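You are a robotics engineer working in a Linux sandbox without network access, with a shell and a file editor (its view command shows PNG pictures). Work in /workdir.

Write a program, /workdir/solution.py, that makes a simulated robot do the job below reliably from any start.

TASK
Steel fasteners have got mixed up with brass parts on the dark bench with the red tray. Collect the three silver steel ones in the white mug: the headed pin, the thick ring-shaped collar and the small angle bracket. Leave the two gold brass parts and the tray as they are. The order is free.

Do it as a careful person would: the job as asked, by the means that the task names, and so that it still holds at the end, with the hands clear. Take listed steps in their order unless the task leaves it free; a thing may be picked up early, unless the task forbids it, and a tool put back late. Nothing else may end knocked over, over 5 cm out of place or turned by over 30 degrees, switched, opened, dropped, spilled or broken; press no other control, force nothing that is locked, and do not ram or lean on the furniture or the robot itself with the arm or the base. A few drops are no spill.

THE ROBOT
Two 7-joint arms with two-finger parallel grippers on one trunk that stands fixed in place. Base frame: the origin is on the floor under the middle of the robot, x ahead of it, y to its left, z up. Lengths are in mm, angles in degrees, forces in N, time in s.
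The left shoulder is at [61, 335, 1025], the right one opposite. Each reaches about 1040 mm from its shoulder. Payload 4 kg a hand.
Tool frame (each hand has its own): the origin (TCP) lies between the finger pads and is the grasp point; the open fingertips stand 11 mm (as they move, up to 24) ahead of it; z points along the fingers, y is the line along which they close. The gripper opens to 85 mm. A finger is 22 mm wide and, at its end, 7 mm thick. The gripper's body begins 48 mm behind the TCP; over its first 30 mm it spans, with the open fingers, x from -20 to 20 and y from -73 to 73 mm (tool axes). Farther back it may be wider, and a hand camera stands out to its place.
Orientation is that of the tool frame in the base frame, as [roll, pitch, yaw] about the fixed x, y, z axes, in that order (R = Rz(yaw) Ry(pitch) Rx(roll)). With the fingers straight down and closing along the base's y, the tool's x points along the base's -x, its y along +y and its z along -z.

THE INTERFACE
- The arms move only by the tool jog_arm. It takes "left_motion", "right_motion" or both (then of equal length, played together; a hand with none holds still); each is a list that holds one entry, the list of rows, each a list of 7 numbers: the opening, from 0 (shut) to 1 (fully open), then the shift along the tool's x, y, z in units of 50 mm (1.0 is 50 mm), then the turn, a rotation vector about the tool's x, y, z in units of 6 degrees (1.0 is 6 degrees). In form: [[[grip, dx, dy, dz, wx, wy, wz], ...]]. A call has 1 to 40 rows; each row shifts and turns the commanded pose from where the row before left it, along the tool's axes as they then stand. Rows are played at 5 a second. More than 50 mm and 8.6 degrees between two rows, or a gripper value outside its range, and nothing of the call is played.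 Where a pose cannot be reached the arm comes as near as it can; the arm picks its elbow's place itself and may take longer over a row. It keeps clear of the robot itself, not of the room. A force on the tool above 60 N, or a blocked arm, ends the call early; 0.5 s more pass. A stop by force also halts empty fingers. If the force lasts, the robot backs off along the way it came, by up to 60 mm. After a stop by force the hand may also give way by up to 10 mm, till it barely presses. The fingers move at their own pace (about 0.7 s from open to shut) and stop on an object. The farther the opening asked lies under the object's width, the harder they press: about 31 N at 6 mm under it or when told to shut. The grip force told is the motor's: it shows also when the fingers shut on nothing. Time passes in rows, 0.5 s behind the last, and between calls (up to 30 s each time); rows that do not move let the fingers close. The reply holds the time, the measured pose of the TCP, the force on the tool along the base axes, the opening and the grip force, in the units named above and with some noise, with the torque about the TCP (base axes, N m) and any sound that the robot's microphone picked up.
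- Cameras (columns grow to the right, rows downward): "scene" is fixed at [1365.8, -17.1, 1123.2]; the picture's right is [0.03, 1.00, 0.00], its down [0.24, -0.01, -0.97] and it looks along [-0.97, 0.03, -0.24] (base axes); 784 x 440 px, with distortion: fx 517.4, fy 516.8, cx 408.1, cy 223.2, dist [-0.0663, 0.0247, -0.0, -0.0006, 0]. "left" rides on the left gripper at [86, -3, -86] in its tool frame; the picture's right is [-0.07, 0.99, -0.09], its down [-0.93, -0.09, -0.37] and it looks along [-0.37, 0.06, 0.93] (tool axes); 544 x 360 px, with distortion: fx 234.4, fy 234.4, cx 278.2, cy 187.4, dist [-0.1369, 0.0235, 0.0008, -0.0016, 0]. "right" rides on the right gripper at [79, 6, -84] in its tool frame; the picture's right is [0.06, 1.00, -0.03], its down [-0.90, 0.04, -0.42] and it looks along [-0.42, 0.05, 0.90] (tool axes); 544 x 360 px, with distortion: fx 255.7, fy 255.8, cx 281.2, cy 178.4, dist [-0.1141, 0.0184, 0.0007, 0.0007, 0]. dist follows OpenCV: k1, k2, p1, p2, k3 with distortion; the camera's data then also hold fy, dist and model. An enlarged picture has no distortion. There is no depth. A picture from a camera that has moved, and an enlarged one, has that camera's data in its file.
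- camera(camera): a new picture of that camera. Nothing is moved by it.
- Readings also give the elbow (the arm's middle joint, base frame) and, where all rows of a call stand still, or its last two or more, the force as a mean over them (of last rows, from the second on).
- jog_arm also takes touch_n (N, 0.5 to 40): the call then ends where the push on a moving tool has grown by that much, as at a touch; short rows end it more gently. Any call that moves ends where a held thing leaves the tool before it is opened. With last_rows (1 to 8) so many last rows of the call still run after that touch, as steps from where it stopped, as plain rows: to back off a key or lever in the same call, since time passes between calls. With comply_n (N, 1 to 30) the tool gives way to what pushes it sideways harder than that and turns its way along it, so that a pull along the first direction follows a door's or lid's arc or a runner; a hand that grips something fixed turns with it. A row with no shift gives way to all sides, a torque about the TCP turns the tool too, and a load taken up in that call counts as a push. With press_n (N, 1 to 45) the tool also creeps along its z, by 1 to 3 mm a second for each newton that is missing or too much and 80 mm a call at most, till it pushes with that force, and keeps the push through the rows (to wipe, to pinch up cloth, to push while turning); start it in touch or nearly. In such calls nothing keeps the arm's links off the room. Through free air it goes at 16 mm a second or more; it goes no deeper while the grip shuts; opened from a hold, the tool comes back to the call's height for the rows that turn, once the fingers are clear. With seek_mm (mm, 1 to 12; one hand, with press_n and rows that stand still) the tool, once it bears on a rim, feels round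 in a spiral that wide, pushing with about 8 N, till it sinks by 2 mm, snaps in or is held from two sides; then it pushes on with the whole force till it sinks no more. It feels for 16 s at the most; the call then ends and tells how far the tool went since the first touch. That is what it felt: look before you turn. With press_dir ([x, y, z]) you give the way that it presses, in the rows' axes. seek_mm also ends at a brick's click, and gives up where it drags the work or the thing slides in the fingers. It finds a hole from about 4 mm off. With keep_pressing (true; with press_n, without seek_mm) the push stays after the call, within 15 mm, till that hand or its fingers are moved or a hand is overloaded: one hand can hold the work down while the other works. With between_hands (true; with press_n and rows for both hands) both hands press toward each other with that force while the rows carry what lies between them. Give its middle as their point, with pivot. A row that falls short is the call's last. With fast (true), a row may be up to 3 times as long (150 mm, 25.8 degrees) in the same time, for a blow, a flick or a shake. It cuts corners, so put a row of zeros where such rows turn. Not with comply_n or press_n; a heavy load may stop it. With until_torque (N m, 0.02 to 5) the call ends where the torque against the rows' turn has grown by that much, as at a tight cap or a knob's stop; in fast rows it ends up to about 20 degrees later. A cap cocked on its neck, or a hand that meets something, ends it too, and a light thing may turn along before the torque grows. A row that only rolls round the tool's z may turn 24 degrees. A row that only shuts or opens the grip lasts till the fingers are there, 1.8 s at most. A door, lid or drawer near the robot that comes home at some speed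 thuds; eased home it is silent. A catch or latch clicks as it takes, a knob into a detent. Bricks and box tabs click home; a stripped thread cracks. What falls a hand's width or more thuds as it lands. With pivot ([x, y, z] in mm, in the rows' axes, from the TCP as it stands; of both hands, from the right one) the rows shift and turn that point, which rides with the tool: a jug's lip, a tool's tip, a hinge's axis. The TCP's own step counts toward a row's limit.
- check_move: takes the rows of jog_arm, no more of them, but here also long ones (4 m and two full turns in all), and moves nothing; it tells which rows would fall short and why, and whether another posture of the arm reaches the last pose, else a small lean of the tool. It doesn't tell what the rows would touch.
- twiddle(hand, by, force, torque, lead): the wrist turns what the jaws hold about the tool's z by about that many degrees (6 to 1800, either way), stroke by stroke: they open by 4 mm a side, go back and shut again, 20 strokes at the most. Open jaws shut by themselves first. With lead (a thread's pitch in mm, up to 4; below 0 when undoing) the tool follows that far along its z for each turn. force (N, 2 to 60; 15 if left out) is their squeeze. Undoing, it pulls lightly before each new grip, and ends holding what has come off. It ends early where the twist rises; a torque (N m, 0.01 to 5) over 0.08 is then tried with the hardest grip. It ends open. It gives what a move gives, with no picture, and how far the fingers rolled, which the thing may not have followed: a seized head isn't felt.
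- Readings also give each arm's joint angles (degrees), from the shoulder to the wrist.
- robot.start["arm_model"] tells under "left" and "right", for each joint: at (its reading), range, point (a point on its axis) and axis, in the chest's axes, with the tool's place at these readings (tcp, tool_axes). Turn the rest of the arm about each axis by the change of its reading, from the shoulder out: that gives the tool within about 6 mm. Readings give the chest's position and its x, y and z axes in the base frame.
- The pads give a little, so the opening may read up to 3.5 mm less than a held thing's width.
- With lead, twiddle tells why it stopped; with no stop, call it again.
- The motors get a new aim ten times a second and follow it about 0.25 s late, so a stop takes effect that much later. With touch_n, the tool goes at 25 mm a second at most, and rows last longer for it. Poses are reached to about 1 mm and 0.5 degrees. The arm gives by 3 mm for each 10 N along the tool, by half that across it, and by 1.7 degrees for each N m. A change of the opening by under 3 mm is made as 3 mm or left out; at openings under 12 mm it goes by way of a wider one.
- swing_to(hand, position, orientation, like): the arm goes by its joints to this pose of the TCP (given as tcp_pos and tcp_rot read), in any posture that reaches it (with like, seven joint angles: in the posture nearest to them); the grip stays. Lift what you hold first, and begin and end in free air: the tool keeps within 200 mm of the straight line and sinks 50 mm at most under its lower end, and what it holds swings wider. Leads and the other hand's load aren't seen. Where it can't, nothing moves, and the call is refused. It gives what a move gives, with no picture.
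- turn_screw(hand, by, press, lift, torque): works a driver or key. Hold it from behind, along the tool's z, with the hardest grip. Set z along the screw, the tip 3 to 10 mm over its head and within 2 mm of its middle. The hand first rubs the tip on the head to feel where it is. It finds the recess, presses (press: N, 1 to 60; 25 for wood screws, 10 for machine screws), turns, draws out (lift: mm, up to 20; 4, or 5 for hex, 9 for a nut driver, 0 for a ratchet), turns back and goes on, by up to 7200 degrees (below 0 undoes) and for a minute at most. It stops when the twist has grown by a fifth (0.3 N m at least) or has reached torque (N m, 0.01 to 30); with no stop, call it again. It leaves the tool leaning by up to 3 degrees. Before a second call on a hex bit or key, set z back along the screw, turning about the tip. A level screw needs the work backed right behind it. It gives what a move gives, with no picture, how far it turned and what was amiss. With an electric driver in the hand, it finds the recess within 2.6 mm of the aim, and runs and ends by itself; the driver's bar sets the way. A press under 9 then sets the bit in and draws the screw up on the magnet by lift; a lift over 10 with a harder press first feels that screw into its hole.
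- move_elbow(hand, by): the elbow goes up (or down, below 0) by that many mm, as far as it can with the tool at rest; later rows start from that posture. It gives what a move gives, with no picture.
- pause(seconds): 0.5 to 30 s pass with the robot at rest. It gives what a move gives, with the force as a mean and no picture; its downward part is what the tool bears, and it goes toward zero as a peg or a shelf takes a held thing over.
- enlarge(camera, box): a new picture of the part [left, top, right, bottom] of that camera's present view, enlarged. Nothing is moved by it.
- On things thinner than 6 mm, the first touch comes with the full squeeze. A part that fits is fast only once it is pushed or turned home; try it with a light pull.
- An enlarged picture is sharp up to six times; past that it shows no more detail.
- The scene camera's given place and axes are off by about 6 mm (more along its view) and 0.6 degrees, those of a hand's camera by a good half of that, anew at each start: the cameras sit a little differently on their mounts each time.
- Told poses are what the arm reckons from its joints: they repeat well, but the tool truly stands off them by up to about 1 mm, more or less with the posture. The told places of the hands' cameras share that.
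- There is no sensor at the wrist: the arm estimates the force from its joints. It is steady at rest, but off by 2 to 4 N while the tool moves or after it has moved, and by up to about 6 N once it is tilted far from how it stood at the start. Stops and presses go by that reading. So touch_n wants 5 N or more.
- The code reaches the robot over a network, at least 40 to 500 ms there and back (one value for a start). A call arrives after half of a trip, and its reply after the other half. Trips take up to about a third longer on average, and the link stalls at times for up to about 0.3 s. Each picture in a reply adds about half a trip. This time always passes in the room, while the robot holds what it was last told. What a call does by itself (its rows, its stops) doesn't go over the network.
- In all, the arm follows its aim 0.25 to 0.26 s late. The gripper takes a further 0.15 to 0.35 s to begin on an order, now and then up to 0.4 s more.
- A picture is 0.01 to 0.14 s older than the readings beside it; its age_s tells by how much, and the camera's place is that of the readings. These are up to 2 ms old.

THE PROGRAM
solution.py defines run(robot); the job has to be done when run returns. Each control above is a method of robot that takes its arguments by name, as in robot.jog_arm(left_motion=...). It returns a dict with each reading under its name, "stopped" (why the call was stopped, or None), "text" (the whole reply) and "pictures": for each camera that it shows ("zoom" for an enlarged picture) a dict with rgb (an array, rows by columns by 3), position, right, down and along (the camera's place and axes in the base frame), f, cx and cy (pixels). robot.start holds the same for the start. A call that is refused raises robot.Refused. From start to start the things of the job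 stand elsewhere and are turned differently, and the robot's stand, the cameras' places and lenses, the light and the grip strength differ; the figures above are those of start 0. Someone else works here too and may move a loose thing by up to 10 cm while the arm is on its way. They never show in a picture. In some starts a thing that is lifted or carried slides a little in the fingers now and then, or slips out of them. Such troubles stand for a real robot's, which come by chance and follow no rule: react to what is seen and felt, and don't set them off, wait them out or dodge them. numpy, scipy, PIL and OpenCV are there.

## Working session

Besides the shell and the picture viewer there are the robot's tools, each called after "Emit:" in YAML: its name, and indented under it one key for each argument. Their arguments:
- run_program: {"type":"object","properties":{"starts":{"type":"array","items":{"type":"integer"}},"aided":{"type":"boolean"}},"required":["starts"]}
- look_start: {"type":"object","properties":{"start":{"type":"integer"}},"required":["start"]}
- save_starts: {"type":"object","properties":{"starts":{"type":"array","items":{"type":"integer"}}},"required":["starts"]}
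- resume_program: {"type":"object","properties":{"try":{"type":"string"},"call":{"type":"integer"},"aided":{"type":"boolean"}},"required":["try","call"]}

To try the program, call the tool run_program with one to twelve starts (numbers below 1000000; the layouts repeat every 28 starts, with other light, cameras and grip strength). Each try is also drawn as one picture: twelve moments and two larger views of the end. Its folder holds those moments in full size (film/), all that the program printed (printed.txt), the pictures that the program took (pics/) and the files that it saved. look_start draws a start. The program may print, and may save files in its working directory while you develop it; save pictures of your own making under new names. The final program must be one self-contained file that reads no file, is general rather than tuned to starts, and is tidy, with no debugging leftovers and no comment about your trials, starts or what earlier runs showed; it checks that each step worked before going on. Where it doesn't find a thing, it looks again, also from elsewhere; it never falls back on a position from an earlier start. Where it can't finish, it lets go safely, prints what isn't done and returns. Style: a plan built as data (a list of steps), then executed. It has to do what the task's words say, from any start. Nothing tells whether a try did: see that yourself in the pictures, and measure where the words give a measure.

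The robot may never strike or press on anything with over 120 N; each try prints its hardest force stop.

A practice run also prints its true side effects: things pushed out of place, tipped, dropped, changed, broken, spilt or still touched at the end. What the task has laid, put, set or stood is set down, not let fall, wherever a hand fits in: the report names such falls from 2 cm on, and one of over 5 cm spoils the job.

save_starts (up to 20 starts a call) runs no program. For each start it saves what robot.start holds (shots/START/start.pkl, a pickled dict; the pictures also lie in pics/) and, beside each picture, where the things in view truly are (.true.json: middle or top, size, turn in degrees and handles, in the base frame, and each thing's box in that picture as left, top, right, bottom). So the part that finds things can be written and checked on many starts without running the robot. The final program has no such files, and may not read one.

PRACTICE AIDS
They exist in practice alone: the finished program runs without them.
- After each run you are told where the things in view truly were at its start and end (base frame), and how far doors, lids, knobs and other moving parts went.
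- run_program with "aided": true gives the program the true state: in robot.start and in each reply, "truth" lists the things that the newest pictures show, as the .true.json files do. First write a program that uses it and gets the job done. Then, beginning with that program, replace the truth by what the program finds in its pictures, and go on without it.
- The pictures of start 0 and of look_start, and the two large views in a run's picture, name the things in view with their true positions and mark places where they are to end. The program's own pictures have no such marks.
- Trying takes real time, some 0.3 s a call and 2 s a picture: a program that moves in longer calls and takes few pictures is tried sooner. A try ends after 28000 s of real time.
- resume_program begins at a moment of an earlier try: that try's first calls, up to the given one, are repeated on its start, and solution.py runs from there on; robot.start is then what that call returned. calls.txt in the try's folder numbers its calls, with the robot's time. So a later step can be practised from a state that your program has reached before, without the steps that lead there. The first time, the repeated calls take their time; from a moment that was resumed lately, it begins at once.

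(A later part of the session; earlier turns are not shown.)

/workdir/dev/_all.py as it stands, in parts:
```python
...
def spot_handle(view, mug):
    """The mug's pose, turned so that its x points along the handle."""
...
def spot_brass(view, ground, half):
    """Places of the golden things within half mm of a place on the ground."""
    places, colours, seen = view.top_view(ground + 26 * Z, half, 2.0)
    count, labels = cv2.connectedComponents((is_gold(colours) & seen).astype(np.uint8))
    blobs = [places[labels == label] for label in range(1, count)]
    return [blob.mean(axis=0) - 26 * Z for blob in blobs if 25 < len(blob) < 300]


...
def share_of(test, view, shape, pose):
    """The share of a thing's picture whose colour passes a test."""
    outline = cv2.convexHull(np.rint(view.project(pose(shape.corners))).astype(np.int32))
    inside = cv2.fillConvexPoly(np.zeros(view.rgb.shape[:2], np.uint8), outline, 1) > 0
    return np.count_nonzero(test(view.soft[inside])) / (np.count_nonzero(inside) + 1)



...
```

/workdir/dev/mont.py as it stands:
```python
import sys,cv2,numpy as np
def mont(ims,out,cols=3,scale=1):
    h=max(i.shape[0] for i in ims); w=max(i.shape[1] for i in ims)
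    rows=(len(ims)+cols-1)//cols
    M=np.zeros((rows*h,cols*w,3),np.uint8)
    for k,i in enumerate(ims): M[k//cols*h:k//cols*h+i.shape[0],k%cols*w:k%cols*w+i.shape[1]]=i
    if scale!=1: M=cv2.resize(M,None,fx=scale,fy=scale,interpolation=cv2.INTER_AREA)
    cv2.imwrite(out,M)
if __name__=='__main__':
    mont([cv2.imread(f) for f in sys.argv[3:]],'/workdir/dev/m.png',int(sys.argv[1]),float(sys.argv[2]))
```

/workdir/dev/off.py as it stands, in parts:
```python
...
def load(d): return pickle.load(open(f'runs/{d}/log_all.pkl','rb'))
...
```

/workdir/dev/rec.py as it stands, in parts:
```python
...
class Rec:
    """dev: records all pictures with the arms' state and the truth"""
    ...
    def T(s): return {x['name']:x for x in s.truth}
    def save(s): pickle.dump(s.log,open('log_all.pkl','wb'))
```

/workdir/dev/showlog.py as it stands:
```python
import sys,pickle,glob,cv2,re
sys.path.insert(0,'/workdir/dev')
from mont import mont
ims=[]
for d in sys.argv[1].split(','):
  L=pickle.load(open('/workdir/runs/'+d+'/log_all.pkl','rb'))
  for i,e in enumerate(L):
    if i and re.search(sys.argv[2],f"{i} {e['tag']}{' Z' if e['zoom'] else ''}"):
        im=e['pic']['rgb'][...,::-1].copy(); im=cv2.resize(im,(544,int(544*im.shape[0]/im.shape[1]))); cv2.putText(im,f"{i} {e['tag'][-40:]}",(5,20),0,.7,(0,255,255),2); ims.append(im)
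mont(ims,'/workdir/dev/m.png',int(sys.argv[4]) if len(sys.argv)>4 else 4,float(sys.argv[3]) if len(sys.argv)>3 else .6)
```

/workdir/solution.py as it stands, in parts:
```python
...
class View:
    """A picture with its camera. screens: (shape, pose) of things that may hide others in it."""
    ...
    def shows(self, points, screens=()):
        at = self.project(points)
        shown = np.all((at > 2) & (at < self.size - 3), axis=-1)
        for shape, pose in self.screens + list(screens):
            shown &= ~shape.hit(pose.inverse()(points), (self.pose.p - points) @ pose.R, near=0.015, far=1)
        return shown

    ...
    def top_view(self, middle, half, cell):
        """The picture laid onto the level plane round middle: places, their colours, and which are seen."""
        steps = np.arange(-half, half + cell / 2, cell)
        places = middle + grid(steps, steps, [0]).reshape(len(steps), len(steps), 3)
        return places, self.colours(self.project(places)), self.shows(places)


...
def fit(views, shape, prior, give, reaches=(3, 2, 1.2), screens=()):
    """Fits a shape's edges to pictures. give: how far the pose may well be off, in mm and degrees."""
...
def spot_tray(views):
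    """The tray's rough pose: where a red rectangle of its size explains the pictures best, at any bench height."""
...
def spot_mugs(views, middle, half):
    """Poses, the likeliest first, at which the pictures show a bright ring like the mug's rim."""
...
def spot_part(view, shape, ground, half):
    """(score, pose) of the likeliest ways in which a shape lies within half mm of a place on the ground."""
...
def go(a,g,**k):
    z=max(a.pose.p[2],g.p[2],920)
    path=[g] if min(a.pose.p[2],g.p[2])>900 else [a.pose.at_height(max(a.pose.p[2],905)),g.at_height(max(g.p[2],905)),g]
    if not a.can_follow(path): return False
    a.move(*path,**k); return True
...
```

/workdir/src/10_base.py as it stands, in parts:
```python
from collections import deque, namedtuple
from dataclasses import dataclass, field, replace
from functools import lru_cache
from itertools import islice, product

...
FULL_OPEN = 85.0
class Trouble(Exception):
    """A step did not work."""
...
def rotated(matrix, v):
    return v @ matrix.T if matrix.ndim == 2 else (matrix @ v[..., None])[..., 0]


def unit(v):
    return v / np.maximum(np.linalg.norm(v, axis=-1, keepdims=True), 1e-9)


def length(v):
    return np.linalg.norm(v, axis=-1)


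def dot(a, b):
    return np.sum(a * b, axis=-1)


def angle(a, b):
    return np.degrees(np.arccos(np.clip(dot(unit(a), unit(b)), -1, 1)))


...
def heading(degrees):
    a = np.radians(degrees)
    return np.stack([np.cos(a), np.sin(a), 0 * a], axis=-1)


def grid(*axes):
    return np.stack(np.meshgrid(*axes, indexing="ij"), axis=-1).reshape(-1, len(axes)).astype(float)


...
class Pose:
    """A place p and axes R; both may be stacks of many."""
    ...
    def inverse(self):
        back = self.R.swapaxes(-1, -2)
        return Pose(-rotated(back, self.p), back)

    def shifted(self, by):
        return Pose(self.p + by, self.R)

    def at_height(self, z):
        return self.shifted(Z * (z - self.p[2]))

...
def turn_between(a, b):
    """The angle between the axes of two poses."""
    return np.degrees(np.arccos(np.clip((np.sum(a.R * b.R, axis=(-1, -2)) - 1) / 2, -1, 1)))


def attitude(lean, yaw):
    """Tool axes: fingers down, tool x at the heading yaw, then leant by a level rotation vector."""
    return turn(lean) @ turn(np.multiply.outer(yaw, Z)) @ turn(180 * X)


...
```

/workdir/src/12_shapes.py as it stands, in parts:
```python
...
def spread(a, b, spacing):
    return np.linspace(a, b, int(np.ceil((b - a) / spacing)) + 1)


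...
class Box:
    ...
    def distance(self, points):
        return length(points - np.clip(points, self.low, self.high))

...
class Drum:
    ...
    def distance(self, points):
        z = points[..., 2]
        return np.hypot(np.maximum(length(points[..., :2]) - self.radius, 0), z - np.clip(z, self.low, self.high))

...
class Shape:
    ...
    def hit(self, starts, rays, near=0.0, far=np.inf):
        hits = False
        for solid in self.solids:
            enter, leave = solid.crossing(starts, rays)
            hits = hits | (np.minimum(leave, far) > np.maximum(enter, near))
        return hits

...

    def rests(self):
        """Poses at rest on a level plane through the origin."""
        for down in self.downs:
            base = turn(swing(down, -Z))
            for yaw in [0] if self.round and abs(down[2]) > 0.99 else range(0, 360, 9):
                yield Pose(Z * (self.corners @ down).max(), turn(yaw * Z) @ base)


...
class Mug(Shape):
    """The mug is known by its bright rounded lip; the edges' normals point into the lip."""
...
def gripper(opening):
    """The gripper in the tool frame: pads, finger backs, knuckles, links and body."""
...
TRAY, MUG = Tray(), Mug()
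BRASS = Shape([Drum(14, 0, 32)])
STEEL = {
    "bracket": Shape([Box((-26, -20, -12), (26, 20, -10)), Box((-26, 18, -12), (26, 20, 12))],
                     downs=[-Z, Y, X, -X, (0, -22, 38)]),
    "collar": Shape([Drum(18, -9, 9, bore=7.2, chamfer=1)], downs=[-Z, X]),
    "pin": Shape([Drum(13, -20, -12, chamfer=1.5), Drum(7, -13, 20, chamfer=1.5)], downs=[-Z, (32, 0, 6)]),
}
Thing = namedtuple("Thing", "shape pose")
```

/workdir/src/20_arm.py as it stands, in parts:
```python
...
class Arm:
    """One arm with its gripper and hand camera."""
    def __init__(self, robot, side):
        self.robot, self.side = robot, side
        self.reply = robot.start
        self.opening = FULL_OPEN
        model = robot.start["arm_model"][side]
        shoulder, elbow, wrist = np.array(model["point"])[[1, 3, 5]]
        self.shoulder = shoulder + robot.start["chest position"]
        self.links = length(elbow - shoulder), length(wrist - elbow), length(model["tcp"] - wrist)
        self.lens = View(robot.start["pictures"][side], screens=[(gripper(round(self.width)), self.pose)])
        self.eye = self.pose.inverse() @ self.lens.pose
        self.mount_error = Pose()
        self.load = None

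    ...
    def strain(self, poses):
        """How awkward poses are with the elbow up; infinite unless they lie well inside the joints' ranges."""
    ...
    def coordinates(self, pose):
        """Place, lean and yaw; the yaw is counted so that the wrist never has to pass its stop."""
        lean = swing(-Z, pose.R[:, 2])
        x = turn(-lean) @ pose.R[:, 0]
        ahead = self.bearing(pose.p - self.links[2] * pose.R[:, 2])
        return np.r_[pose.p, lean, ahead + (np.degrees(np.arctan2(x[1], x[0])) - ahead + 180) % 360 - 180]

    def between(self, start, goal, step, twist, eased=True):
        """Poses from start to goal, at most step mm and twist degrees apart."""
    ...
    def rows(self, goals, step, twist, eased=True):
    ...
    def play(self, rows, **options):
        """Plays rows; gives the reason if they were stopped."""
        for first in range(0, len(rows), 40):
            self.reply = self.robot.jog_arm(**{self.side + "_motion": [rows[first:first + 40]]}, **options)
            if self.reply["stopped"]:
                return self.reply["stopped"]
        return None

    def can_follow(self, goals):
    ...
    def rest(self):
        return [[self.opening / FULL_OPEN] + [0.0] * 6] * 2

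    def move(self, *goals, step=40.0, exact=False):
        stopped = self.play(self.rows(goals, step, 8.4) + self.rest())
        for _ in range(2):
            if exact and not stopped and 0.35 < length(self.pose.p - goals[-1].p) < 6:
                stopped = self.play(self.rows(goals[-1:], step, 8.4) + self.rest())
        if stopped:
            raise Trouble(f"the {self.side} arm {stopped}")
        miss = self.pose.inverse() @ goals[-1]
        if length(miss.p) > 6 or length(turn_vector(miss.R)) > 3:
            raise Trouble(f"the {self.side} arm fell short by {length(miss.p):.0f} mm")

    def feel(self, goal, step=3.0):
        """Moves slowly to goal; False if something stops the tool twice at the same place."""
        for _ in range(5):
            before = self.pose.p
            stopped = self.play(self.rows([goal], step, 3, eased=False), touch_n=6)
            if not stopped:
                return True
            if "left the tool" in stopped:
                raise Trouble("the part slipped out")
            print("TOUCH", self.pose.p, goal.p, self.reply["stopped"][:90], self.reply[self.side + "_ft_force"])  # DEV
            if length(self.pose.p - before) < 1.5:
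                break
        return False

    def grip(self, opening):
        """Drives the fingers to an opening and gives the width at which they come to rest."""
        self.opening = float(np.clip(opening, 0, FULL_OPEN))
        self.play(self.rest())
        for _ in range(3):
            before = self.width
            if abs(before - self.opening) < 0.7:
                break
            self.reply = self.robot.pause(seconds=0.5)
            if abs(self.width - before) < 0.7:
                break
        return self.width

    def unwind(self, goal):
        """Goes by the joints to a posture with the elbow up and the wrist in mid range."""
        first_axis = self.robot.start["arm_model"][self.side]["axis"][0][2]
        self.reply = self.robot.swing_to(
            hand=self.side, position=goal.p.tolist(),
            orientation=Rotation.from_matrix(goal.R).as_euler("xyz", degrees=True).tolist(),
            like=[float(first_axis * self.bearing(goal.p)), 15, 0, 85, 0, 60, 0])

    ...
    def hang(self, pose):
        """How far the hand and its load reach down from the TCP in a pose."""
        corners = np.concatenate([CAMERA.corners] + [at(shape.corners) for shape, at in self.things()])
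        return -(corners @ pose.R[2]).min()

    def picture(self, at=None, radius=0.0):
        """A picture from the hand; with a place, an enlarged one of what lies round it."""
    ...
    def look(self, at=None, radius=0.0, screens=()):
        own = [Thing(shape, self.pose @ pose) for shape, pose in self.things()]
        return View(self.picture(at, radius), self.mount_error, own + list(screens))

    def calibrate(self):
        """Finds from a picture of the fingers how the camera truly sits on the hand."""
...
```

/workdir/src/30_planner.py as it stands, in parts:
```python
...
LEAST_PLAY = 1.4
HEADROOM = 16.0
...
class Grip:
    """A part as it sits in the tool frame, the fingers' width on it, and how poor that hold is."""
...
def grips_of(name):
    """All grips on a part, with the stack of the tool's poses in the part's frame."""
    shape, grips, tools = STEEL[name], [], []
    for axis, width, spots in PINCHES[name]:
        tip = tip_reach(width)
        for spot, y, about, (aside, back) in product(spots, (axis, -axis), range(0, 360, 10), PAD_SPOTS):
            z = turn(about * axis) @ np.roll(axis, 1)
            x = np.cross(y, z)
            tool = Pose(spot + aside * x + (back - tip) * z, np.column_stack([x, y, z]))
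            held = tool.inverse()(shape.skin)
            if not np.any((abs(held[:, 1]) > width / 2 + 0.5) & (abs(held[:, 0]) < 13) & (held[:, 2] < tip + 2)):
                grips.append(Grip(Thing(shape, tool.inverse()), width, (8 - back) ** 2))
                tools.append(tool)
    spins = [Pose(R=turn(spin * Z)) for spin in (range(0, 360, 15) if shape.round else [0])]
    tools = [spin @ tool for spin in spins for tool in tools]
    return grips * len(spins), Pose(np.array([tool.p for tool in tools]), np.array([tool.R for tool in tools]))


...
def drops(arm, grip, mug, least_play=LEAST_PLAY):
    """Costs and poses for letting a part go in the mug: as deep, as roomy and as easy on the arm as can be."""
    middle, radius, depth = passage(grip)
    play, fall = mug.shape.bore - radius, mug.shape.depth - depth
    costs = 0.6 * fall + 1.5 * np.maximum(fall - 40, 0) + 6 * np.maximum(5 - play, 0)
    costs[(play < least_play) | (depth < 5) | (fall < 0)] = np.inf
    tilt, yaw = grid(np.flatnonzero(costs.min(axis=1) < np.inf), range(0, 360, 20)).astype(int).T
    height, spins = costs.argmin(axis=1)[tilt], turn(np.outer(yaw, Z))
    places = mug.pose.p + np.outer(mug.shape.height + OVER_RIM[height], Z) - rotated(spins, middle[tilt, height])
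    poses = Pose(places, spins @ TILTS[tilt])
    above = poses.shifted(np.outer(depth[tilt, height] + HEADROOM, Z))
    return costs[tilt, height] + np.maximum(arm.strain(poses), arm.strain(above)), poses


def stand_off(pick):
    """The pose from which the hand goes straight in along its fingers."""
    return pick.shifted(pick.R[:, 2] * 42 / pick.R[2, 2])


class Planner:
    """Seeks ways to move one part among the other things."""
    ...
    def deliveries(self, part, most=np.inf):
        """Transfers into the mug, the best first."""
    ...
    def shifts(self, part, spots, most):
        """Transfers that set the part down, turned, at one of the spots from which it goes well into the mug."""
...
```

```bash
cd /workdir && sed -i 's/1.5 \* np.maximum(fall - 40, 0)/1.5 * np.maximum(fall - 45, 0)/; s/width, (8 - back) \*\* 2))/width, (8 - back) ** 2 + abs(aside)))/' src/30_planner.py && cat > src/40_job.py <<'E'
# ---------------------------------------------------------------- the job

# Poses from which the hands first look over the room: ahead, aside, height and forward lean.
LOOKOUTS = [(470, 260, 1130, 28), (600, 220, 1130, 40), (370, 280, 1150, 12), (470, 480, 1130, 30)]
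PARKING = (310, 470, 1190, 0)
TRAVEL_HEIGHT = 175.0
GOOD_COST = 100.0


def station(arm, ahead, aside, height, lean):
    return Pose(np.array([ahead, np.sign(arm.shoulder[1]) * aside, height]), attitude(-lean * Y, 0))


def passing(a, b, place):
    """How near the level way from a to b comes to a place."""
    way, to = (b - a)[:2], (place - a)[:2]
    return length(to - way * np.clip(dot(to, way) / (dot(way, way) + 1e-9), 0, 1))


class Job:
    """What is known of the bench, and the steps that the plan is made of. A step that fails raises Trouble."""

    def __init__(self, robot):
        self.robot = robot
        self.arms = [Arm(robot, side) for side in ("left", "right")]
        self.arm = None
        self.lookouts = deque(LOOKOUTS)
        self.overview = []
        self.tray = self.mug = self.bench = self.contents = self.transfer = None
        self.brass, self.parts, self.last_seen = [], {}, {}
        self.collected = set()

    # moving about

    def use(self, arm):
        if arm is not self.arm:
            for other in self.arms:
                if other is not arm:
                    self.rise(other, 260)
                    other.unwind(station(other, *PARKING))
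            self.arm = arm

    def rise(self, arm, height=TRAVEL_HEIGHT):
        if self.bench and arm.pose.p[2] < self.bench + height - 5:
            goals = [arm.pose.at_height(z) for z in spread(arm.pose.p[2], self.bench + height, 10)[1:]]
            reached = [goal for goal in goals if arm.strain(goal) < np.inf] or goals
            arm.play(arm.rows(reached[-1:], 20, 8) + arm.rest())

    def over_mug_top(self, pose):
        return self.bench + self.mug.shape.height + HEADROOM + self.arm.hang(pose)

    def route(self, *goals):
        """The way through the goals: up, across above the mug's top, and down to the last one."""
        arm = self.arm
        stops = [arm.pose, *goals]
        height = max(self.over_mug_top(pose) for a, b in zip(stops, stops[1:]) for pose in arm.between(a, b, 100, 10))
        across = [pose.at_height(max(height, pose.p[2])) for pose in stops]
        return across[int(height < arm.pose.p[2] + 2):] + [goals[-1]] * int(height > goals[-1].p[2])

    def travel(self, *goals, **options):
        route = self.route(*goals)
        if not self.arm.can_follow(route):
            raise Trouble(f"the {self.arm.side} arm can't get there")
        self.arm.move(*route, **options)

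    def ground(self, place):
        """The point of the tray's floor or of the bench under a place."""
        in_tray = np.all(abs(self.tray.pose.inverse()(place)[:2]) < TRAY.SIZE[:2] / 2)
        return np.r_[place[:2], self.bench + in_tray * TRAY.WALL]

    def look_at(self, target, radius, distance, earlier=(), screens=(), steep=0.6):
        """A picture of a place from as near above it as can be, and from another side than the earlier ones."""
        arm = self.arm
        lean_x, lean_y, yaw, aside = grid(range(-50, 51, 10), range(-50, 51, 10), range(0, 360, 15), (-.4, 0, .4)).T
        axes = attitude(np.outer(lean_x, X) + np.outer(lean_y, Y), yaw)
        sights = -rotated(axes @ arm.eye.R, unit(np.outer(aside, X) + Z - 0.25 * Y))
        offsets = axes @ arm.eye.p
        lowest = (self.bench + TRAVEL_HEIGHT + offsets[:, 2] - target[2]) / np.maximum(sights[:, 2], 0.1)
        ranges = np.maximum(distance, lowest)
        poses = Pose(target + sights * ranges[:, None] - offsets, axes)
        costs = steep * angle(sights, Z) + 0.05 * ranges + arm.strain(poses) + 0.05 * turn_between(poses, arm.pose)
        costs += sum(2 * np.maximum(32 - angle(sights, view.pose.p - target), 0) for view in earlier)
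        costs += sum(60 * shape.hit(at.inverse()(target), sights @ at.R) for shape, at in screens)
        for i in np.argsort(costs)[[0, 2, 6, 15, 40, 90]]:
            if costs[i] < np.inf and sights[i, 2] > 0.4 and arm.can_follow(self.route(poses[i])):
                arm.move(*self.route(poses[i]))
                return arm.look(target, radius, screens)
        raise Trouble(f"the {arm.side} hand can't get a view")

    # finding the tray and the mug

    def get_ready(self):
        for arm in self.arms:
            arm.unwind(station(arm, *self.lookouts[0]))
            arm.calibrate()

    def look_around(self):
        self.arm = None
        for arm in self.arms:
            if length(arm.pose.p - station(arm, *self.lookouts[0]).p) > 10:
                arm.unwind(station(arm, *self.lookouts[0]))
        self.lookouts.rotate(-1)
        self.overview = [arm.look() for arm in self.arms] + self.overview[:2]

    def find_tray(self):
        rough = spot_tray(self.overview + [View(self.robot.start["pictures"]["scene"])])
        found = rough and fit(self.overview, TRAY, rough, level=20, height=20, size=0.01, reaches=(25, 12, 6, 4))
        print("TRAYFIT", found and (found.pose.p, found.share, found.size))  # DEV
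        if not found or np.count_nonzero(found.share > 0.4) < 2:
            raise Trouble("the red tray is not in sight")
        self.tray, self.bench = Thing(TRAY, found.pose), found.pose.p[2]

    def find_mug(self):
        for rough in spot_mugs(self.overview, self.tray.pose.p, 540):
            self.mug = Thing(MUG, rough)
            self.use(min(self.arms, key=lambda arm: length(arm.shoulder - rough.p)))
            if self.measure_mug(rough):
                return
        raise Trouble("the white mug is not in sight")

    def measure_mug(self, rough):
        """Takes the mug's place, size and handle from two close pictures; False if it isn't there."""
        views = []
        for _ in range(2):
            views.append(self.look_at(rough(MUG.height * Z), 85, 200, views))
        rough = next(spot_mugs(views[:1], rough.p, 90), rough)
        found = fit(views, MUG, rough, level=10, height=5, yaw=0.01, size=0.03, reaches=(8, 5, 3, 1.5))
        print("MUGFIT", found.pose.p, found.share, found.size)  # DEV
        if found.share.min() < 0.55:
            return False
        self.mug = Thing(Mug(found.size), spot_handle(views[0], found.pose))
        self.bench = (self.bench + found.pose.p[2]) / 2
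        return True

    def follow_mug(self, view):
        """Corrects the mug's place by a picture. If it has gone, seeks it round about and gives False."""
        found = fit([view], *self.mug, height=0.7, yaw=0.01, reaches=(5, 3, 1.5))
        print("MUGSEEN", found.pose.p - self.mug.pose.p, found.share, found.due)  # DEV
        if found.share[0] > 0.6 and found.shown[0] > 60:
            self.mug = self.mug._replace(pose=found.pose)
            return True
        views = []
        for _ in range(3):
            views.append(self.look_at(self.mug.pose.p, 300, 400, views))
            if any(self.measure_mug(rough) for rough in spot_mugs(views, self.mug.pose.p, 240)):
                return False
        raise Trouble("the mug is no longer in sight")

    def rim(self):
        return self.mug.pose(self.mug.shape.height * Z)

    def mug_contents(self):
        """How bright the bottom of the mug shows from straight above, spot by spot."""
        for _ in range(3):
            view = self.look_at(self.rim(), 60, 200, steep=3.0)
            if self.follow_mug(view):
                places, colours, _ = view.top_view(self.mug.pose(25 * Z), 32, 1.0)
                return np.log(cv2.GaussianBlur(colours[..., 1], (0, 0), 1.5) + 15)[length(places - places[32, 32]) < 31]
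        raise Trouble("the mug does not stay put")

    # finding the parts

    def survey(self, place, earlier=()):
        """Looks over a patch of the bench and notes the brass parts on it."""
        view = self.look_at(self.ground(place) + 15 * Z, 160, 320, earlier, [self.mug])
        seen = [self.ground(spot) for spot in spot_brass(view, self.ground(place), 170)]
        unseen = [thing for thing in self.brass
                  if length(thing.pose.p - place) > 150 or not view.shows(thing.pose(26 * Z))]
        self.brass = unseen + [Thing(BRASS, Pose(spot)) for spot in seen]
        return view

    def survey_tray(self):
        view = self.survey(self.tray.pose.p)
        found = fit([view], TRAY, self.tray.pose.at_height(self.bench), level=10, reaches=(20, 10, 5, 3))
        if found.share[0] > 0.5:
            self.tray = Thing(TRAY, found.pose)
        floor = self.ground(self.tray.pose.p)
        for name in STEEL.keys() - self.collected:
            for score, pose in spot_part(view, STEEL[name], floor, 145):
                if self.ground(pose.p)[2] == floor[2] and share_of(is_red, view, STEEL[name], pose) < 0.8:
                    print("SPOT", name, score, pose.p)  # DEV
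                    if score > 30:
                        self.parts[name] = Thing(STEEL[name], pose)
                    break
        print("BRASS", [b.pose.p for b in self.brass], "tray", found.pose.p, found.share)  # DEV

    def inspect(self, name, place):
        """Fits a part to close pictures from two or three sides; False if it doesn't lie there."""
        shape, ground, views, guesses = STEEL[name], self.ground(place), [], []
        for _ in range(3):
            views.append(self.look_at(ground + 15 * Z, 55, 215, views, [self.mug, self.tray]))
            guesses += [pose for _, pose in islice(spot_part(views[-1], shape, ground, 25), 6)]
            fits = sorted((fit(views, shape, pose, height=1.5, size=0.01) for pose in guesses), key=lambda f: -f.score)
            fits = [f for f in fits if min(share_of(is_red, view, shape, f.pose) for view in views) < 0.8
                    and share_of(is_gold, views[0], shape, f.pose) < 0.2]
            print("INSPECT", name, len(views), [(round(f.score), f.share.round(2).tolist()) for f in fits[:1]])  # DEV
            if not fits or fits[0].share.max() < 0.4:
                return False
            best, guesses = fits[0], [f.pose for f in fits]
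            rivals = [f.score for f in fits if not shape.lies_alike(f.pose, best.pose)]
            print("   rival", max(rivals, default=0))  # DEV
            if len(views) > 1 and best.share.mean() > 0.65 and max(rivals, default=0) < 0.85 * best.score:
                break
        if best.share.mean() < 0.55:
            return False
        self.parts[name] = Thing(shape, best.pose)
        self.robot.check(name, best.pose)  # DEV
        return True

    def find_part(self, name):
        """Looks in the tray, then where the part was seen last, then all round and from other sides."""
        self.survey_tray()
        if name in self.parts and self.inspect(name, self.parts.pop(name).pose.p):
            return
        middle = (self.tray.pose.p + self.mug.pose.p) / 2
        places = [self.last_seen.get(name, middle), self.tray.pose.p, self.mug.pose.p]
        patches = [(place, []) for place in places + list(middle + 210 * heading(np.arange(30, 360, 60)))]
        refuted = []
        for place, views in patches[:3] * 2 + patches[3:]:
            with suppress(Trouble):
                views.append(self.survey(place, views))
                for score, pose in islice(spot_part(views[-1], STEEL[name], self.ground(place), 170), 5):
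                    print("GUESS", name, round(score), pose.p)  # DEV
                    if (score > 20 and share_of(is_red, views[-1], STEEL[name], pose) < 0.8
                            and all(length(pose.p - other) > 20 for other in refuted)):
                        refuted.append(pose.p)
                        if self.inspect(name, pose.p):
                            return
        if name not in self.last_seen:
            raise Trouble(f"the {name} is nowhere in sight")
        self.confirm(name)

    # moving a part

    def check_mug(self, name):
        contents = self.mug_contents()
        if name not in self.last_seen:
            self.contents = contents

    def choose_transfer(self, name):
        """Straight into the mug if that goes well; else first to a better place on the tray."""
        part = self.parts[name].pose
        others = [thing for other, thing in self.parts.items() if other != name]
        planner = Planner(name, sorted(self.arms, key=lambda arm: arm is not self.arm), self.mug,
                          [self.tray, self.mug] + self.brass + others)
        spots = [self.ground(spot) for spot in self.tray.pose(grid([0, 60, -60], [30, -30], [0]))]
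        ways = chain(islice(planner.deliveries(part, GOOD_COST), 0, 60, 10),
                     islice(planner.shifts(part, spots, GOOD_COST - 10), 0, 30, 10),
                     islice(planner.deliveries(part), 0, 60, 10))
        for way in ways:
            self.use(way.arm)
            print("WAY", name, way.arm.side, round(way.cost), way.into_mug, way.grip.width, way.opening, way.arm.coordinates(way.pick), way.arm.coordinates(way.drop))  # DEV
            if way.arm.can_follow(self.route(stand_off(way.pick)) + [way.pick, self.above(way.pick),
                                                                     self.above(way.drop), way.drop]):
                self.transfer = way
                return
        raise Trouble(f"no way to take the {name}")

    def above(self, pose):
        return pose.at_height(max(pose.p[2], self.over_mug_top(pose)))

    def reach_for(self, name):
        """Comes down beside the part, sees that it is still there, and puts the fingers round it."""
        arm, way = self.arm, self.transfer
        arm.opening = way.opening
        self.travel(self.above(stand_off(way.pick)))
        if not arm.feel(stand_off(way.pick), 5):
            raise Trouble(f"something is in the way above the {name}")
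        part = self.parts[name]
        found = fit([arm.look(part.pose.p, 50, [self.tray])], *part, level=2, height=1, yaw=3, size=0.01)
        print("LAST", found.pose.p - part.pose.p, found.share)  # DEV
        self.robot.check(name, found.pose)  # DEV
        if found.share[0] < 0.42 or length(found.pose.p - part.pose.p) > 5:
            raise Trouble(f"the {name} is no longer where it was")
        pick = way.pick.shifted(found.pose.p - part.pose.p)
        self.transfer = replace(way, pick=pick)
        if not arm.feel(pick, 4):
            raise Trouble(f"the fingers met something beside the {name}")
        arm.settle(pick)

    def take(self, name):
        arm, way = self.arm, self.transfer
        width = arm.grip(0)
        if width < 0.8 or abs(width - way.grip.width) > 1.2 + 0.1 * way.grip.width:
            arm.grip(way.opening)
            raise Trouble(f"the fingers shut to {width:.1f} mm, which is not the {name}")
        arm.load = way.grip.load
        self.last_seen[name] = self.parts.pop(name).pose.p
        arm.move(self.above(way.pick), step=20)

    def carry(self, name):
        """Brings the part above its goal, by a way that doesn't lead over the brass parts."""
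        start, goal = self.arm.pose, self.above(self.transfer.drop)
        aside = unit(np.cross(goal.p - start.p, Z))

        def risk(via):
            near = [min(passing(start.p, via, at.p), passing(via, goal.p, at.p)) for _, at in self.brass]
            off_tray = length((via - self.tray.pose.p)[:2])
            return length(via - start.p) + length(goal.p - via) + 0.5 * off_tray - 3 * min(near + [55])

        via = min((start.p + share * (goal.p - start.p) + offset * aside
                   for share, offset in grid([0.2, 0.35, 0.5], range(-80, 81, 20))), key=risk)
        stops = self.arm.between(start, goal, 10, 5)
        via = Pose(via, min(stops, key=lambda stop: length(stop.p - via)).R)
        self.travel(*[via] * int(passing(start.p, goal.p, via.p) > 10 and self.arm.strain(via) < np.inf), goal, step=30)

    def aim(self, name, least_play):
        """Sees how the part now sits in the fingers and where the mug is; gives the pose for letting go."""
        arm = self.arm
        for _ in range(4):
            shape, held = arm.load
            view = arm.look((self.rim() + arm.pose(held.p)) / 2, 62)
            own = view.screens.pop()
            found = fit([view], shape, own.pose, level=2, height=0.3, tilt=0.3, yaw=4, reaches=(5, 3, 2, 1.2),
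                        axes=np.roll(arm.pose.R, 1, axis=1))
            print("HELD", name, (arm.pose.inverse() @ found.pose).p - held.p, turn_between(found.pose, own.pose), found.share)  # DEV
            self.robot.check(name, found.pose)  # DEV
            if found.share[0] > 0.45:
                arm.load = Thing(shape, arm.pose.inverse() @ found.pose)
            view.screens.append(Thing(shape, arm.pose @ arm.load.pose))
            in_place = self.follow_mug(view)
            self.robot.check("mug", self.mug.pose)  # DEV
            costs, poses = drops(arm, Grip(arm.load, round(arm.width + 0.2, 1)), self.mug, least_play)
            if costs.min(initial=np.inf) == np.inf:
                raise Trouble(f"the {name} does not go into the mug as it is held")
            drop = poses[np.argmin(costs + 0.25 * turn_between(poses, arm.pose))]
            print("AIM", costs.min(), arm.coordinates(drop), turn_between(drop, arm.pose), drop.p - arm.pose.p)  # DEV
            close = in_place and turn_between(drop, arm.pose) < 12 and length((drop.p - arm.pose.p)[:2]) < 10
            self.travel(self.above(drop))
            if close:
                break
        arm.settle(self.above(drop))
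        return drop

    def lower(self, name):
        """Lowers the part by touch till it rests or the fingers go no deeper."""
        arm = self.arm
        if not self.transfer.into_mug:
            arm.feel(self.transfer.drop, 4)
            if arm.pose.p[2] > self.transfer.drop.p[2] + 12:
                raise Trouble(f"the {name} met something on its way down")
            return
        for least_play in (LEAST_PLAY, LEAST_PLAY, 2.5):
            arrived = arm.feel(self.aim(name, least_play), 2.5)
            print("LOWERED", arrived, arm.pose(arm.load.pose.p) - self.rim())  # DEV
            if arrived or arm.pose(arm.load.pose.p)[2] < self.rim()[2] - 18:
                return
            arm.move(self.above(arm.pose), step=10)
        raise Trouble(f"the {name} catches on the mug")

    def let_go(self, name):
        """Opens only as far as the mug allows, draws the fingers out and feels that they are empty."""
        arm = self.arm
        self.last_seen[name] = arm.pose(arm.load.pose.p)
        if self.transfer.into_mug:
            fingers = arm.pose(gripper(round(arm.width)).skin) - self.rim()
            play = self.mug.shape.bore - length(fingers[fingers[:, 2] < 0, :2]).max(initial=0)
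            arm.grip(arm.width + np.clip(1.5 * play, 2.6, 12))
            inward = np.clip(dot((self.rim() - arm.pose(15 * Z))[:2], arm.pose.R[:2, 1]) / 3, -2.5, 2.5)
            for _ in range(2 if abs(inward) > 1.5 else 0):
                arm.feel(arm.pose @ Pose(inward * Y), 1.5)
                arm.grip(arm.opening + 2 * abs(inward))
            print("OPENED", play, arm.opening, arm.width, inward, arm.reply[arm.side + "_ft_force"])  # DEV
        else:
            arm.grip(self.transfer.opening)
        load, top, arm.load = arm.load, self.above(arm.pose), None
        arm.move(top, step=6)
        if arm.grip(0) > 0.8:
            arm.load = load
            raise Trouble(f"the {name} is still between the fingers")
        arm.opening = FULL_OPEN

    def confirm(self, name):
        """Looks into the mug: something has to have come in."""
        if not self.transfer.into_mug:
            raise Trouble(f"the {name} was set down to be taken anew")
        contents = self.mug_contents()
        change = contents - self.contents
        print("CHANGE", np.mean(abs(change - np.median(change)) > 0.2))  # DEV
        if np.mean(abs(change - np.median(change)) > 0.2) < 0.04:
            raise Trouble(f"the {name} does not show in the mug")
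        self.contents = contents
        self.collected.add(name)

    def recover(self):
        """Lifts the hand clear; what it still holds goes back to where it was taken."""
        arm = self.arm
        if arm is None:
            return
        if arm.load and arm.grip(0) > 0.8:
            with suppress(Trouble):
                self.travel(self.above(self.transfer.pick))
            with suppress(Trouble):
                arm.feel(arm.pose.at_height(self.transfer.pick.p[2]), 4)
            arm.grip(self.transfer.opening)
        for name, shape in STEEL.items():
            if arm.load and arm.load.shape is shape:
                self.last_seen[name] = arm.pose(arm.load.pose.p)
        arm.load = None
        self.rise(arm, 260)
        arm.grip(FULL_OPEN)
        arm.unwind(station(arm, *LOOKOUTS[0]))

    def clear_hands(self):
        for arm in self.arms:
            if length(arm.pose.p - station(arm, *PARKING).p) > 10:
                self.rise(arm, 260)
                arm.unwind(station(arm, *PARKING))


# ---------------------------------------------------------------- the plan

@dataclass
class Task:
    """Steps that are tried again from the first when one of them fails."""
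    title: str
    steps: list
    tries: int
    part: str = ""


def make_plan():
    collect = [Job.check_mug, Job.find_part, Job.choose_transfer, Job.reach_for, Job.take, Job.carry,
               Job.lower, Job.let_go, Job.confirm]
    return [Task("get the hands ready", [Job.get_ready], 2),
            Task("find the tray and the mug", [Job.look_around, Job.find_tray, Job.find_mug], len(LOOKOUTS)),
            *(Task(f"put the {name} in the mug", collect, 8, name) for name in STEEL),
            Task("take the hands away", [Job.clear_hands], 2)]


def carry_out(job, task):
    for _ in range(task.tries):
        try:
            for step in task.steps:
                if task.part not in job.collected:
                    print("--", round(job.robot.last["time_s"]), step.__name__, task.part)  # DEV
                    step(job, *[task.part] * bool(task.part))
            return True
        except (Trouble, job.robot.Refused) as trouble:
            print(f"{task.title}: {trouble}")
            with suppress(Trouble, job.robot.Refused):
                job.recover()
    return False


def run(robot):
    job, plan, done = Job(robot), make_plan(), []
    for task in plan:
        if carry_out(job, task):
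            done.append(task)
        elif not task.part:
            break
    for task in plan:
        print("done:" if task in done else "NOT DONE:", task.title)
E
python - <<'E'
s=open('src/10_base.py').read()
s=s.replace("from itertools import islice, product","from itertools import chain, islice, product").replace("from dataclasses","from contextlib import suppress\nfrom dataclasses")
open('src/10_base.py','w').write(s)
s=open('src/12_shapes.py').read()
s=s.replace('''    def rests(self):''','''    def lies_alike(self, a, b):
        """Whether the shape fills nearly the same space in two poses."""
        points = (a.inverse() @ b)(self.corners)
        return np.min([solid.distance(points) for solid in self.solids], axis=0).max() < 5

    def rests(self):''')
open('src/12_shapes.py','w').write(s)
s=open('src/20_arm.py').read()
a=s.index('    def move(self'); b=s.index('    def grip(self')
s=s[:a]+'''    def move(self, *goals, step=40.0):
        stopped = self.play(self.rows(goals, step, 8.4) + self.rest())
        if stopped:
            raise Trouble(f"the {self.side} arm {stopped}")
        if length(self.pose.p - goals[-1].p) > 6 or turn_between(self.pose, goals[-1]) > 3:
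            raise Trouble(f"the {self.side} arm fell short")

    def settle(self, goal):
        for _ in range(2):
            if length(self.pose.p - goal.p) > 0.4:
                self.move(goal)

    def feel(self, goal, step):
        """Moves slowly to goal; False if something stops the tool twice at the same place."""
        for _ in range(6):
            before = self.pose.p
            if not self.play(self.rows([goal], step, 3, eased=False) + self.rest(), touch_n=6):
                return length(self.pose.p - goal.p) < 4
            print("TOUCH", self.pose.p, goal.p, self.reply["stopped"][:90], self.reply[self.side + "_ft_force"])  # DEV
            if length(self.pose.p - before) < 3:
                break
        return False

'''+s[b:]
s=s.replace('''            if self.reply["stopped"]:
                return''','''            if self.load and not self.opening and (self.width < 0.8 or "left the tool" in self.reply["text"]):
                raise Trouble("it slipped out of the fingers")
            if self.reply["stopped"]:
                return''')
open('src/20_arm.py','w').write(s)
s=open('src/40_job.py').read()
s=s.replace("if arm.load and arm.grip(0) > 0.8:","arm.reply = self.robot.pause(seconds=1)\n        if arm.load and arm.width > 0.8:")
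open('src/40_job.py','w').write(s)
s=open('dev/rec.py').read()
s+='''    def check(s,n,pose):
        N={'bracket':'angle bracket','pin':'headed pin','collar':'steel collar','mug':'lathe mug'}[n]; t=s.T().get(N)
        if t is None: print('   ERR',n,'NOT IN VIEW'); return
        c=np.array(t.get('centre',t.get('top')))-(7*Z if n=='mug' else 0)
        print('   ERR',n,pose.p-c,'yaw %.0f'%((np.degrees(np.arctan2(pose.R[1,0],pose.R[0,0]))-t['yaw']+180)%360-180),'tilt %.0f/%s'%(angle(pose.R[:,2],Z),t.get('tilt')))
'''
open('dev/rec.py','w').write(s)
open('dev/main.py','w').write('''
np.set_printoptions(precision=2)
_run=run
def run(robot):
    robot=Rec(robot)
    try: _run(robot)
    finally: robot.save()
''')
E
cat > build.sh <<'E'
#!/bin/sh
cd /workdir
if [ "$1" = final ]; then cat src/*.py | grep -v '# DEV$' > solution.py; else cat src/*.py dev/rec.py dev/main.py $1 > solution.py; fi
python -c "import ast;ast.parse(open('solution.py').read())" && wc -l solution.py
E
chmod +x build.sh; ./build.sh
```

```text
1429 solution.py
```

Emit:
run_program:
  starts: [2]
  aided: true

```text
start 2: the program ran to its end; ended at 241 s after 144 calls; force stops 0; side effects: none; picture: runs/011_start2/film.png
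truly, at the start (base frame, mm): steel collar middle [462.0, 127.0, 767.0], turned -95.0 degrees; lathe mug top [396.0, -183.0, 761.0], turned 159.0 degrees; headed pin middle [396.0, 52.0, 778.0], turned -95.0 degrees; angle bracket middle [449.0, -32.0, 770.0], turned -95.0 degrees; mug middle [379.0, -177.0, 802.0], turned 159.0 degrees; hexagon spacer middle [374.0, -31.0, 773.0], turned -95.0 degrees; red press tray middle [426.0, 50.0, 769.0], turned -95.0 degrees; brass bush middle [388.0, 133.0, 770.0], turned -95.0 degrees
truly, at the end (base frame, mm): steel collar middle [393.0, -173.0, 772.0], turned -113.0 degrees; lathe mug top [396.0, -183.0, 761.0], turned 159.0 degrees; headed pin middle [377.0, -194.0, 799.0], turned -122.0 degrees; angle bracket middle [395.0, -184.0, 773.0], turned -165.0 degrees
52 True 36 60 [462.69 125.6  787.65   7.07  -7.07   0.    45.  ] [ 397.83 -184.41  839.48   -0.     -0.      0.     20.  ]
-- 130 reach_for collar
LAST [-0.98 -0.54  0.02] [0.77]
   ERR collar [1.85 0.21 1.45] yaw 95 tilt 0/0
-- 143 take collar
-- 149 carry collar
-- 154 lower collar
HELD collar [-0.18  0.17  0.24] 1.8144342581749338 [0.91]
   ERR collar [ 1.16 -0.63  0.6 ] yaw 139 tilt 8/9
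MUGSEEN [-0.6   0.84  0.24] [0.97] [118.52]
   ERR mug [ 1.23 -0.57  1.67] yaw 1 tilt 0/None
AIM 45.5588575555142 [ 397.23 -183.57  839.72   -0.     -0.      0.     20.  ] 0.3743054840233568 [ -1.37   0.83 -54.58]
LOWERED True [ -0.96  -0.47 -31.62]
-- 162 let_go collar
OPENED 1.923251417606565 38.58487712640985 38.9 -0.0013403749444417061 [1.1, -0.5, 0.4]
-- 169 confirm collar
MUGSEEN [ 0.42 -0.87  0.07] [0.97] [238.]
CHANGE 0.2215548882215549
-- 173 check_mug pin
MUGSEEN [ 0.07  0.38 -0.08] [0.98] [238.]
-- 174 find_part pin
SPOT pin 29.359913 [397.53  52.4  776.42]
BRASS [array([375.66, -32.91, 756.42]), array([389.98, 133.5 , 756.42])] tray [428.78  49.9  752.79] [0.95]
INSPECT pin 1 []
GUESS pin 19 [499.5  -69.58 766.98]
GUESS pin 14 [335.75 -55.83 766.98]
GUESS pin 14 [399.5   49.17 766.98]
GUESS pin 10 [398.25  47.92 776.42]
GUESS pin 9 [342.   -63.33 766.98]
GUESS pin 34 [397.53  52.4  776.42]
INSPECT pin 1 [(85, [0.83])]
   rival 0
INSPECT pin 2 [(89, [0.83, 0.79])]
   rival -0.09372966237867786
   ERR pin [1.73 0.57 0.33] yaw 95 tilt 0/0
-- 192 choose_transfer pin
WAY pin right 19 True 14 38 [397.72  52.57 805.12  -0.    -0.02   0.    45.  ] [ 391.41 -186.36  839.71   -2.39    6.58    0.     20.  ]
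-- 192 reach_for pin
LAST [-0.74 -0.27 -0.13] [0.83]
   ERR pin [0.99 0.3  0.2 ] yaw 95 tilt 0/0
-- 203 take pin
-- 209 carry pin
-- 213 lower pin
HELD pin [-0.69 -0.13  0.31] 0.3089151654827366 [0.77]
   ERR pin [-0.19 -0.55 -0.01] yaw 139 tilt 7/7
MUGSEEN [-0.33  0.62 -0.36] [0.94] [171.52]
   ERR mug [ 1.4  -0.44  1.3 ] yaw 1 tilt 0/None
AIM 18.82903938968552 [ 391.07 -185.74  839.35   -2.39    6.58    0.     20.  ] 0.10000000001477814 [ -0.53   0.56 -73.45]
LOWERED True [ -9.75  -3.21 -37.86]
-- 224 let_go pin
OPENED 8.16440218475893 25.7 25.6 0.06848045756224937 [-0.3, -1.6, 0.9]
-- 232 confirm pin
MUGSEEN [ 0.01 -1.09  0.07] [0.98] [238.]
CHANGE 0.19119119119119118
-- 236 clear_hands 
done: get the hands ready
done: find the tray and the mug
done: put the bracket in the mug
done: put the collar in the mug
done: put the pin in the mug
done: take the hands away
```

```bash
cd /workdir && head -62 runs/011_start2/printed.txt | cut -c1-200; wc -l src/*; python dev/showlog.py 011_start2 '.' 0.42 8
```

```text
-- 0 get_ready 
PADS left [0.95] [-1.49  4.39  6.68]
PADS right [0.96] [-1.66  2.39 -5.09]
-- 24 look_around 
-- 24 find_tray 
TRAY 1.274606492931404
TRAYFIT (array([428.78,  49.37, 750.11]), array([0.34, 0.71]), np.float64(1.0056592426279238))
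find the tray and the mug: the red tray is not in sight
-- 24 look_around 
-- 31 find_tray 
TRAY 1.5634122879364778
TRAYFIT (array([428.45,  49.35, 750.09]), array([0.32, 0.5 , 0.33, 0.66]), np.float64(1.005843012931815))
-- 31 find_mug 
MUG? [ 398.45 -187.65  846.09] 0.9855318
MUG? [ 398.45 -184.65  846.09] 1.0785694
MUGFIT [ 397.68 -183.78  754.75] [0.95 0.94] 1.0005885787563342
-- 47 check_mug bracket
MUGSEEN [ 0.11 -0.75  0.36] [0.98] [238.]
-- 50 find_part bracket
SPOT bracket 107.41026 [452.26 -29.94 768.42]
SPOT collar 112.95178 [464.76 128.81 765.42]
SPOT pin 51.415005 [467.26 130.06 776.42]
BRASS [array([375.13, -33.57, 756.42]), array([389.93, 133.61, 756.42])] tray [428.51  50.06 752.79] [0.94]
INSPECT bracket 1 [(226, [0.84])]
   rival 133.54362011746198
INSPECT bracket 2 [(217, [0.82, 0.89])]
   rival 113.59952606138374
   ERR bracket [1.65 0.4  2.86] yaw 1 tilt 0/0
-- 62 choose_transfer bracket
WAY bracket right 66 True 2 26 [470.08 -27.11 795.44   0.     0.06  -0.    85.51] [ 403.77 -183.42  853.16  -26.31   -9.58    0.     20.  ]
-- 62 reach_for bracket
LAST [-0.57 -0.06 -1.53] [0.9]
   ERR bracket [1.08 0.34 1.34] yaw -0 tilt 0/0
-- 78 take bracket
-- 84 carry bracket
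-- 89 lower bracket
HELD bracket [-2.04 -0.59  2.84] 0.5664536339368418 [0.92]
   ERR bracket [-0.14 -1.28 -1.5 ] yaw -0 tilt 28/28
MUGSEEN [-0.72  1.03 -0.18] [0.93] [160.13]
   ERR mug [ 1.06 -0.5   0.92] yaw 1 tilt 0/None
AIM 52.64211308541879 [ 404.55 -180.92  852.98  -26.31   -9.58    0.     20.  ] 0.28284264067331283 [  1.45   2.58 -60.22]
LOWERED True [ -2.18   6.06 -29.31]
-- 100 let_go bracket
OPENED 7.73021211190466 20.602594798560915 20.8 -1.7268191576759815 [1.7, -0.3, 2.1]
-- 114 confirm bracket
MUGSEEN [ 0.64 -0.85  0.34] [0.98] [238.]
CHANGE 0.6890223556890224
-- 118 check_mug collar
MUGSEEN [ 0.12 -0.05  0.16] [0.98] [238.]
-- 120 find_part collar
SPOT collar 112.495476 [464.9  128.69 765.42]
SPOT pin 49.461365 [467.4  129.94 776.42]
BRASS [array([375.57, -33.45, 756.42]), array([389.9 , 133.56, 756.42])] tray [428.65  49.94 752.74] [0.95]
INSPECT collar 1 [(100, [0.81])]
   rival 0
INSPECT collar 2 [(103, [0.76, 0.83])]
   rival 7.137806771681255
   ERR collar [2.84 0.75 1.43] yaw 95 tilt 0/0
-- 130 choose_transfer collar
WAY collar right 52 True 36 60 [462.69 125.6  787.65   7.07  -7.07   0.    45.  ] [ 397.83 -184.41  839.48   -0.     -0.      0.     20.  ]
-- 130 reach_for collar
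LAST [-0.98 -0.54  0.02] [0.77]
  110 src/10_base.py
  225 src/12_shapes.py
  259 src/15_view.py
  180 src/20_arm.py
  166 src/30_planner.py
  455 src/40_job.py
 1395 total
```

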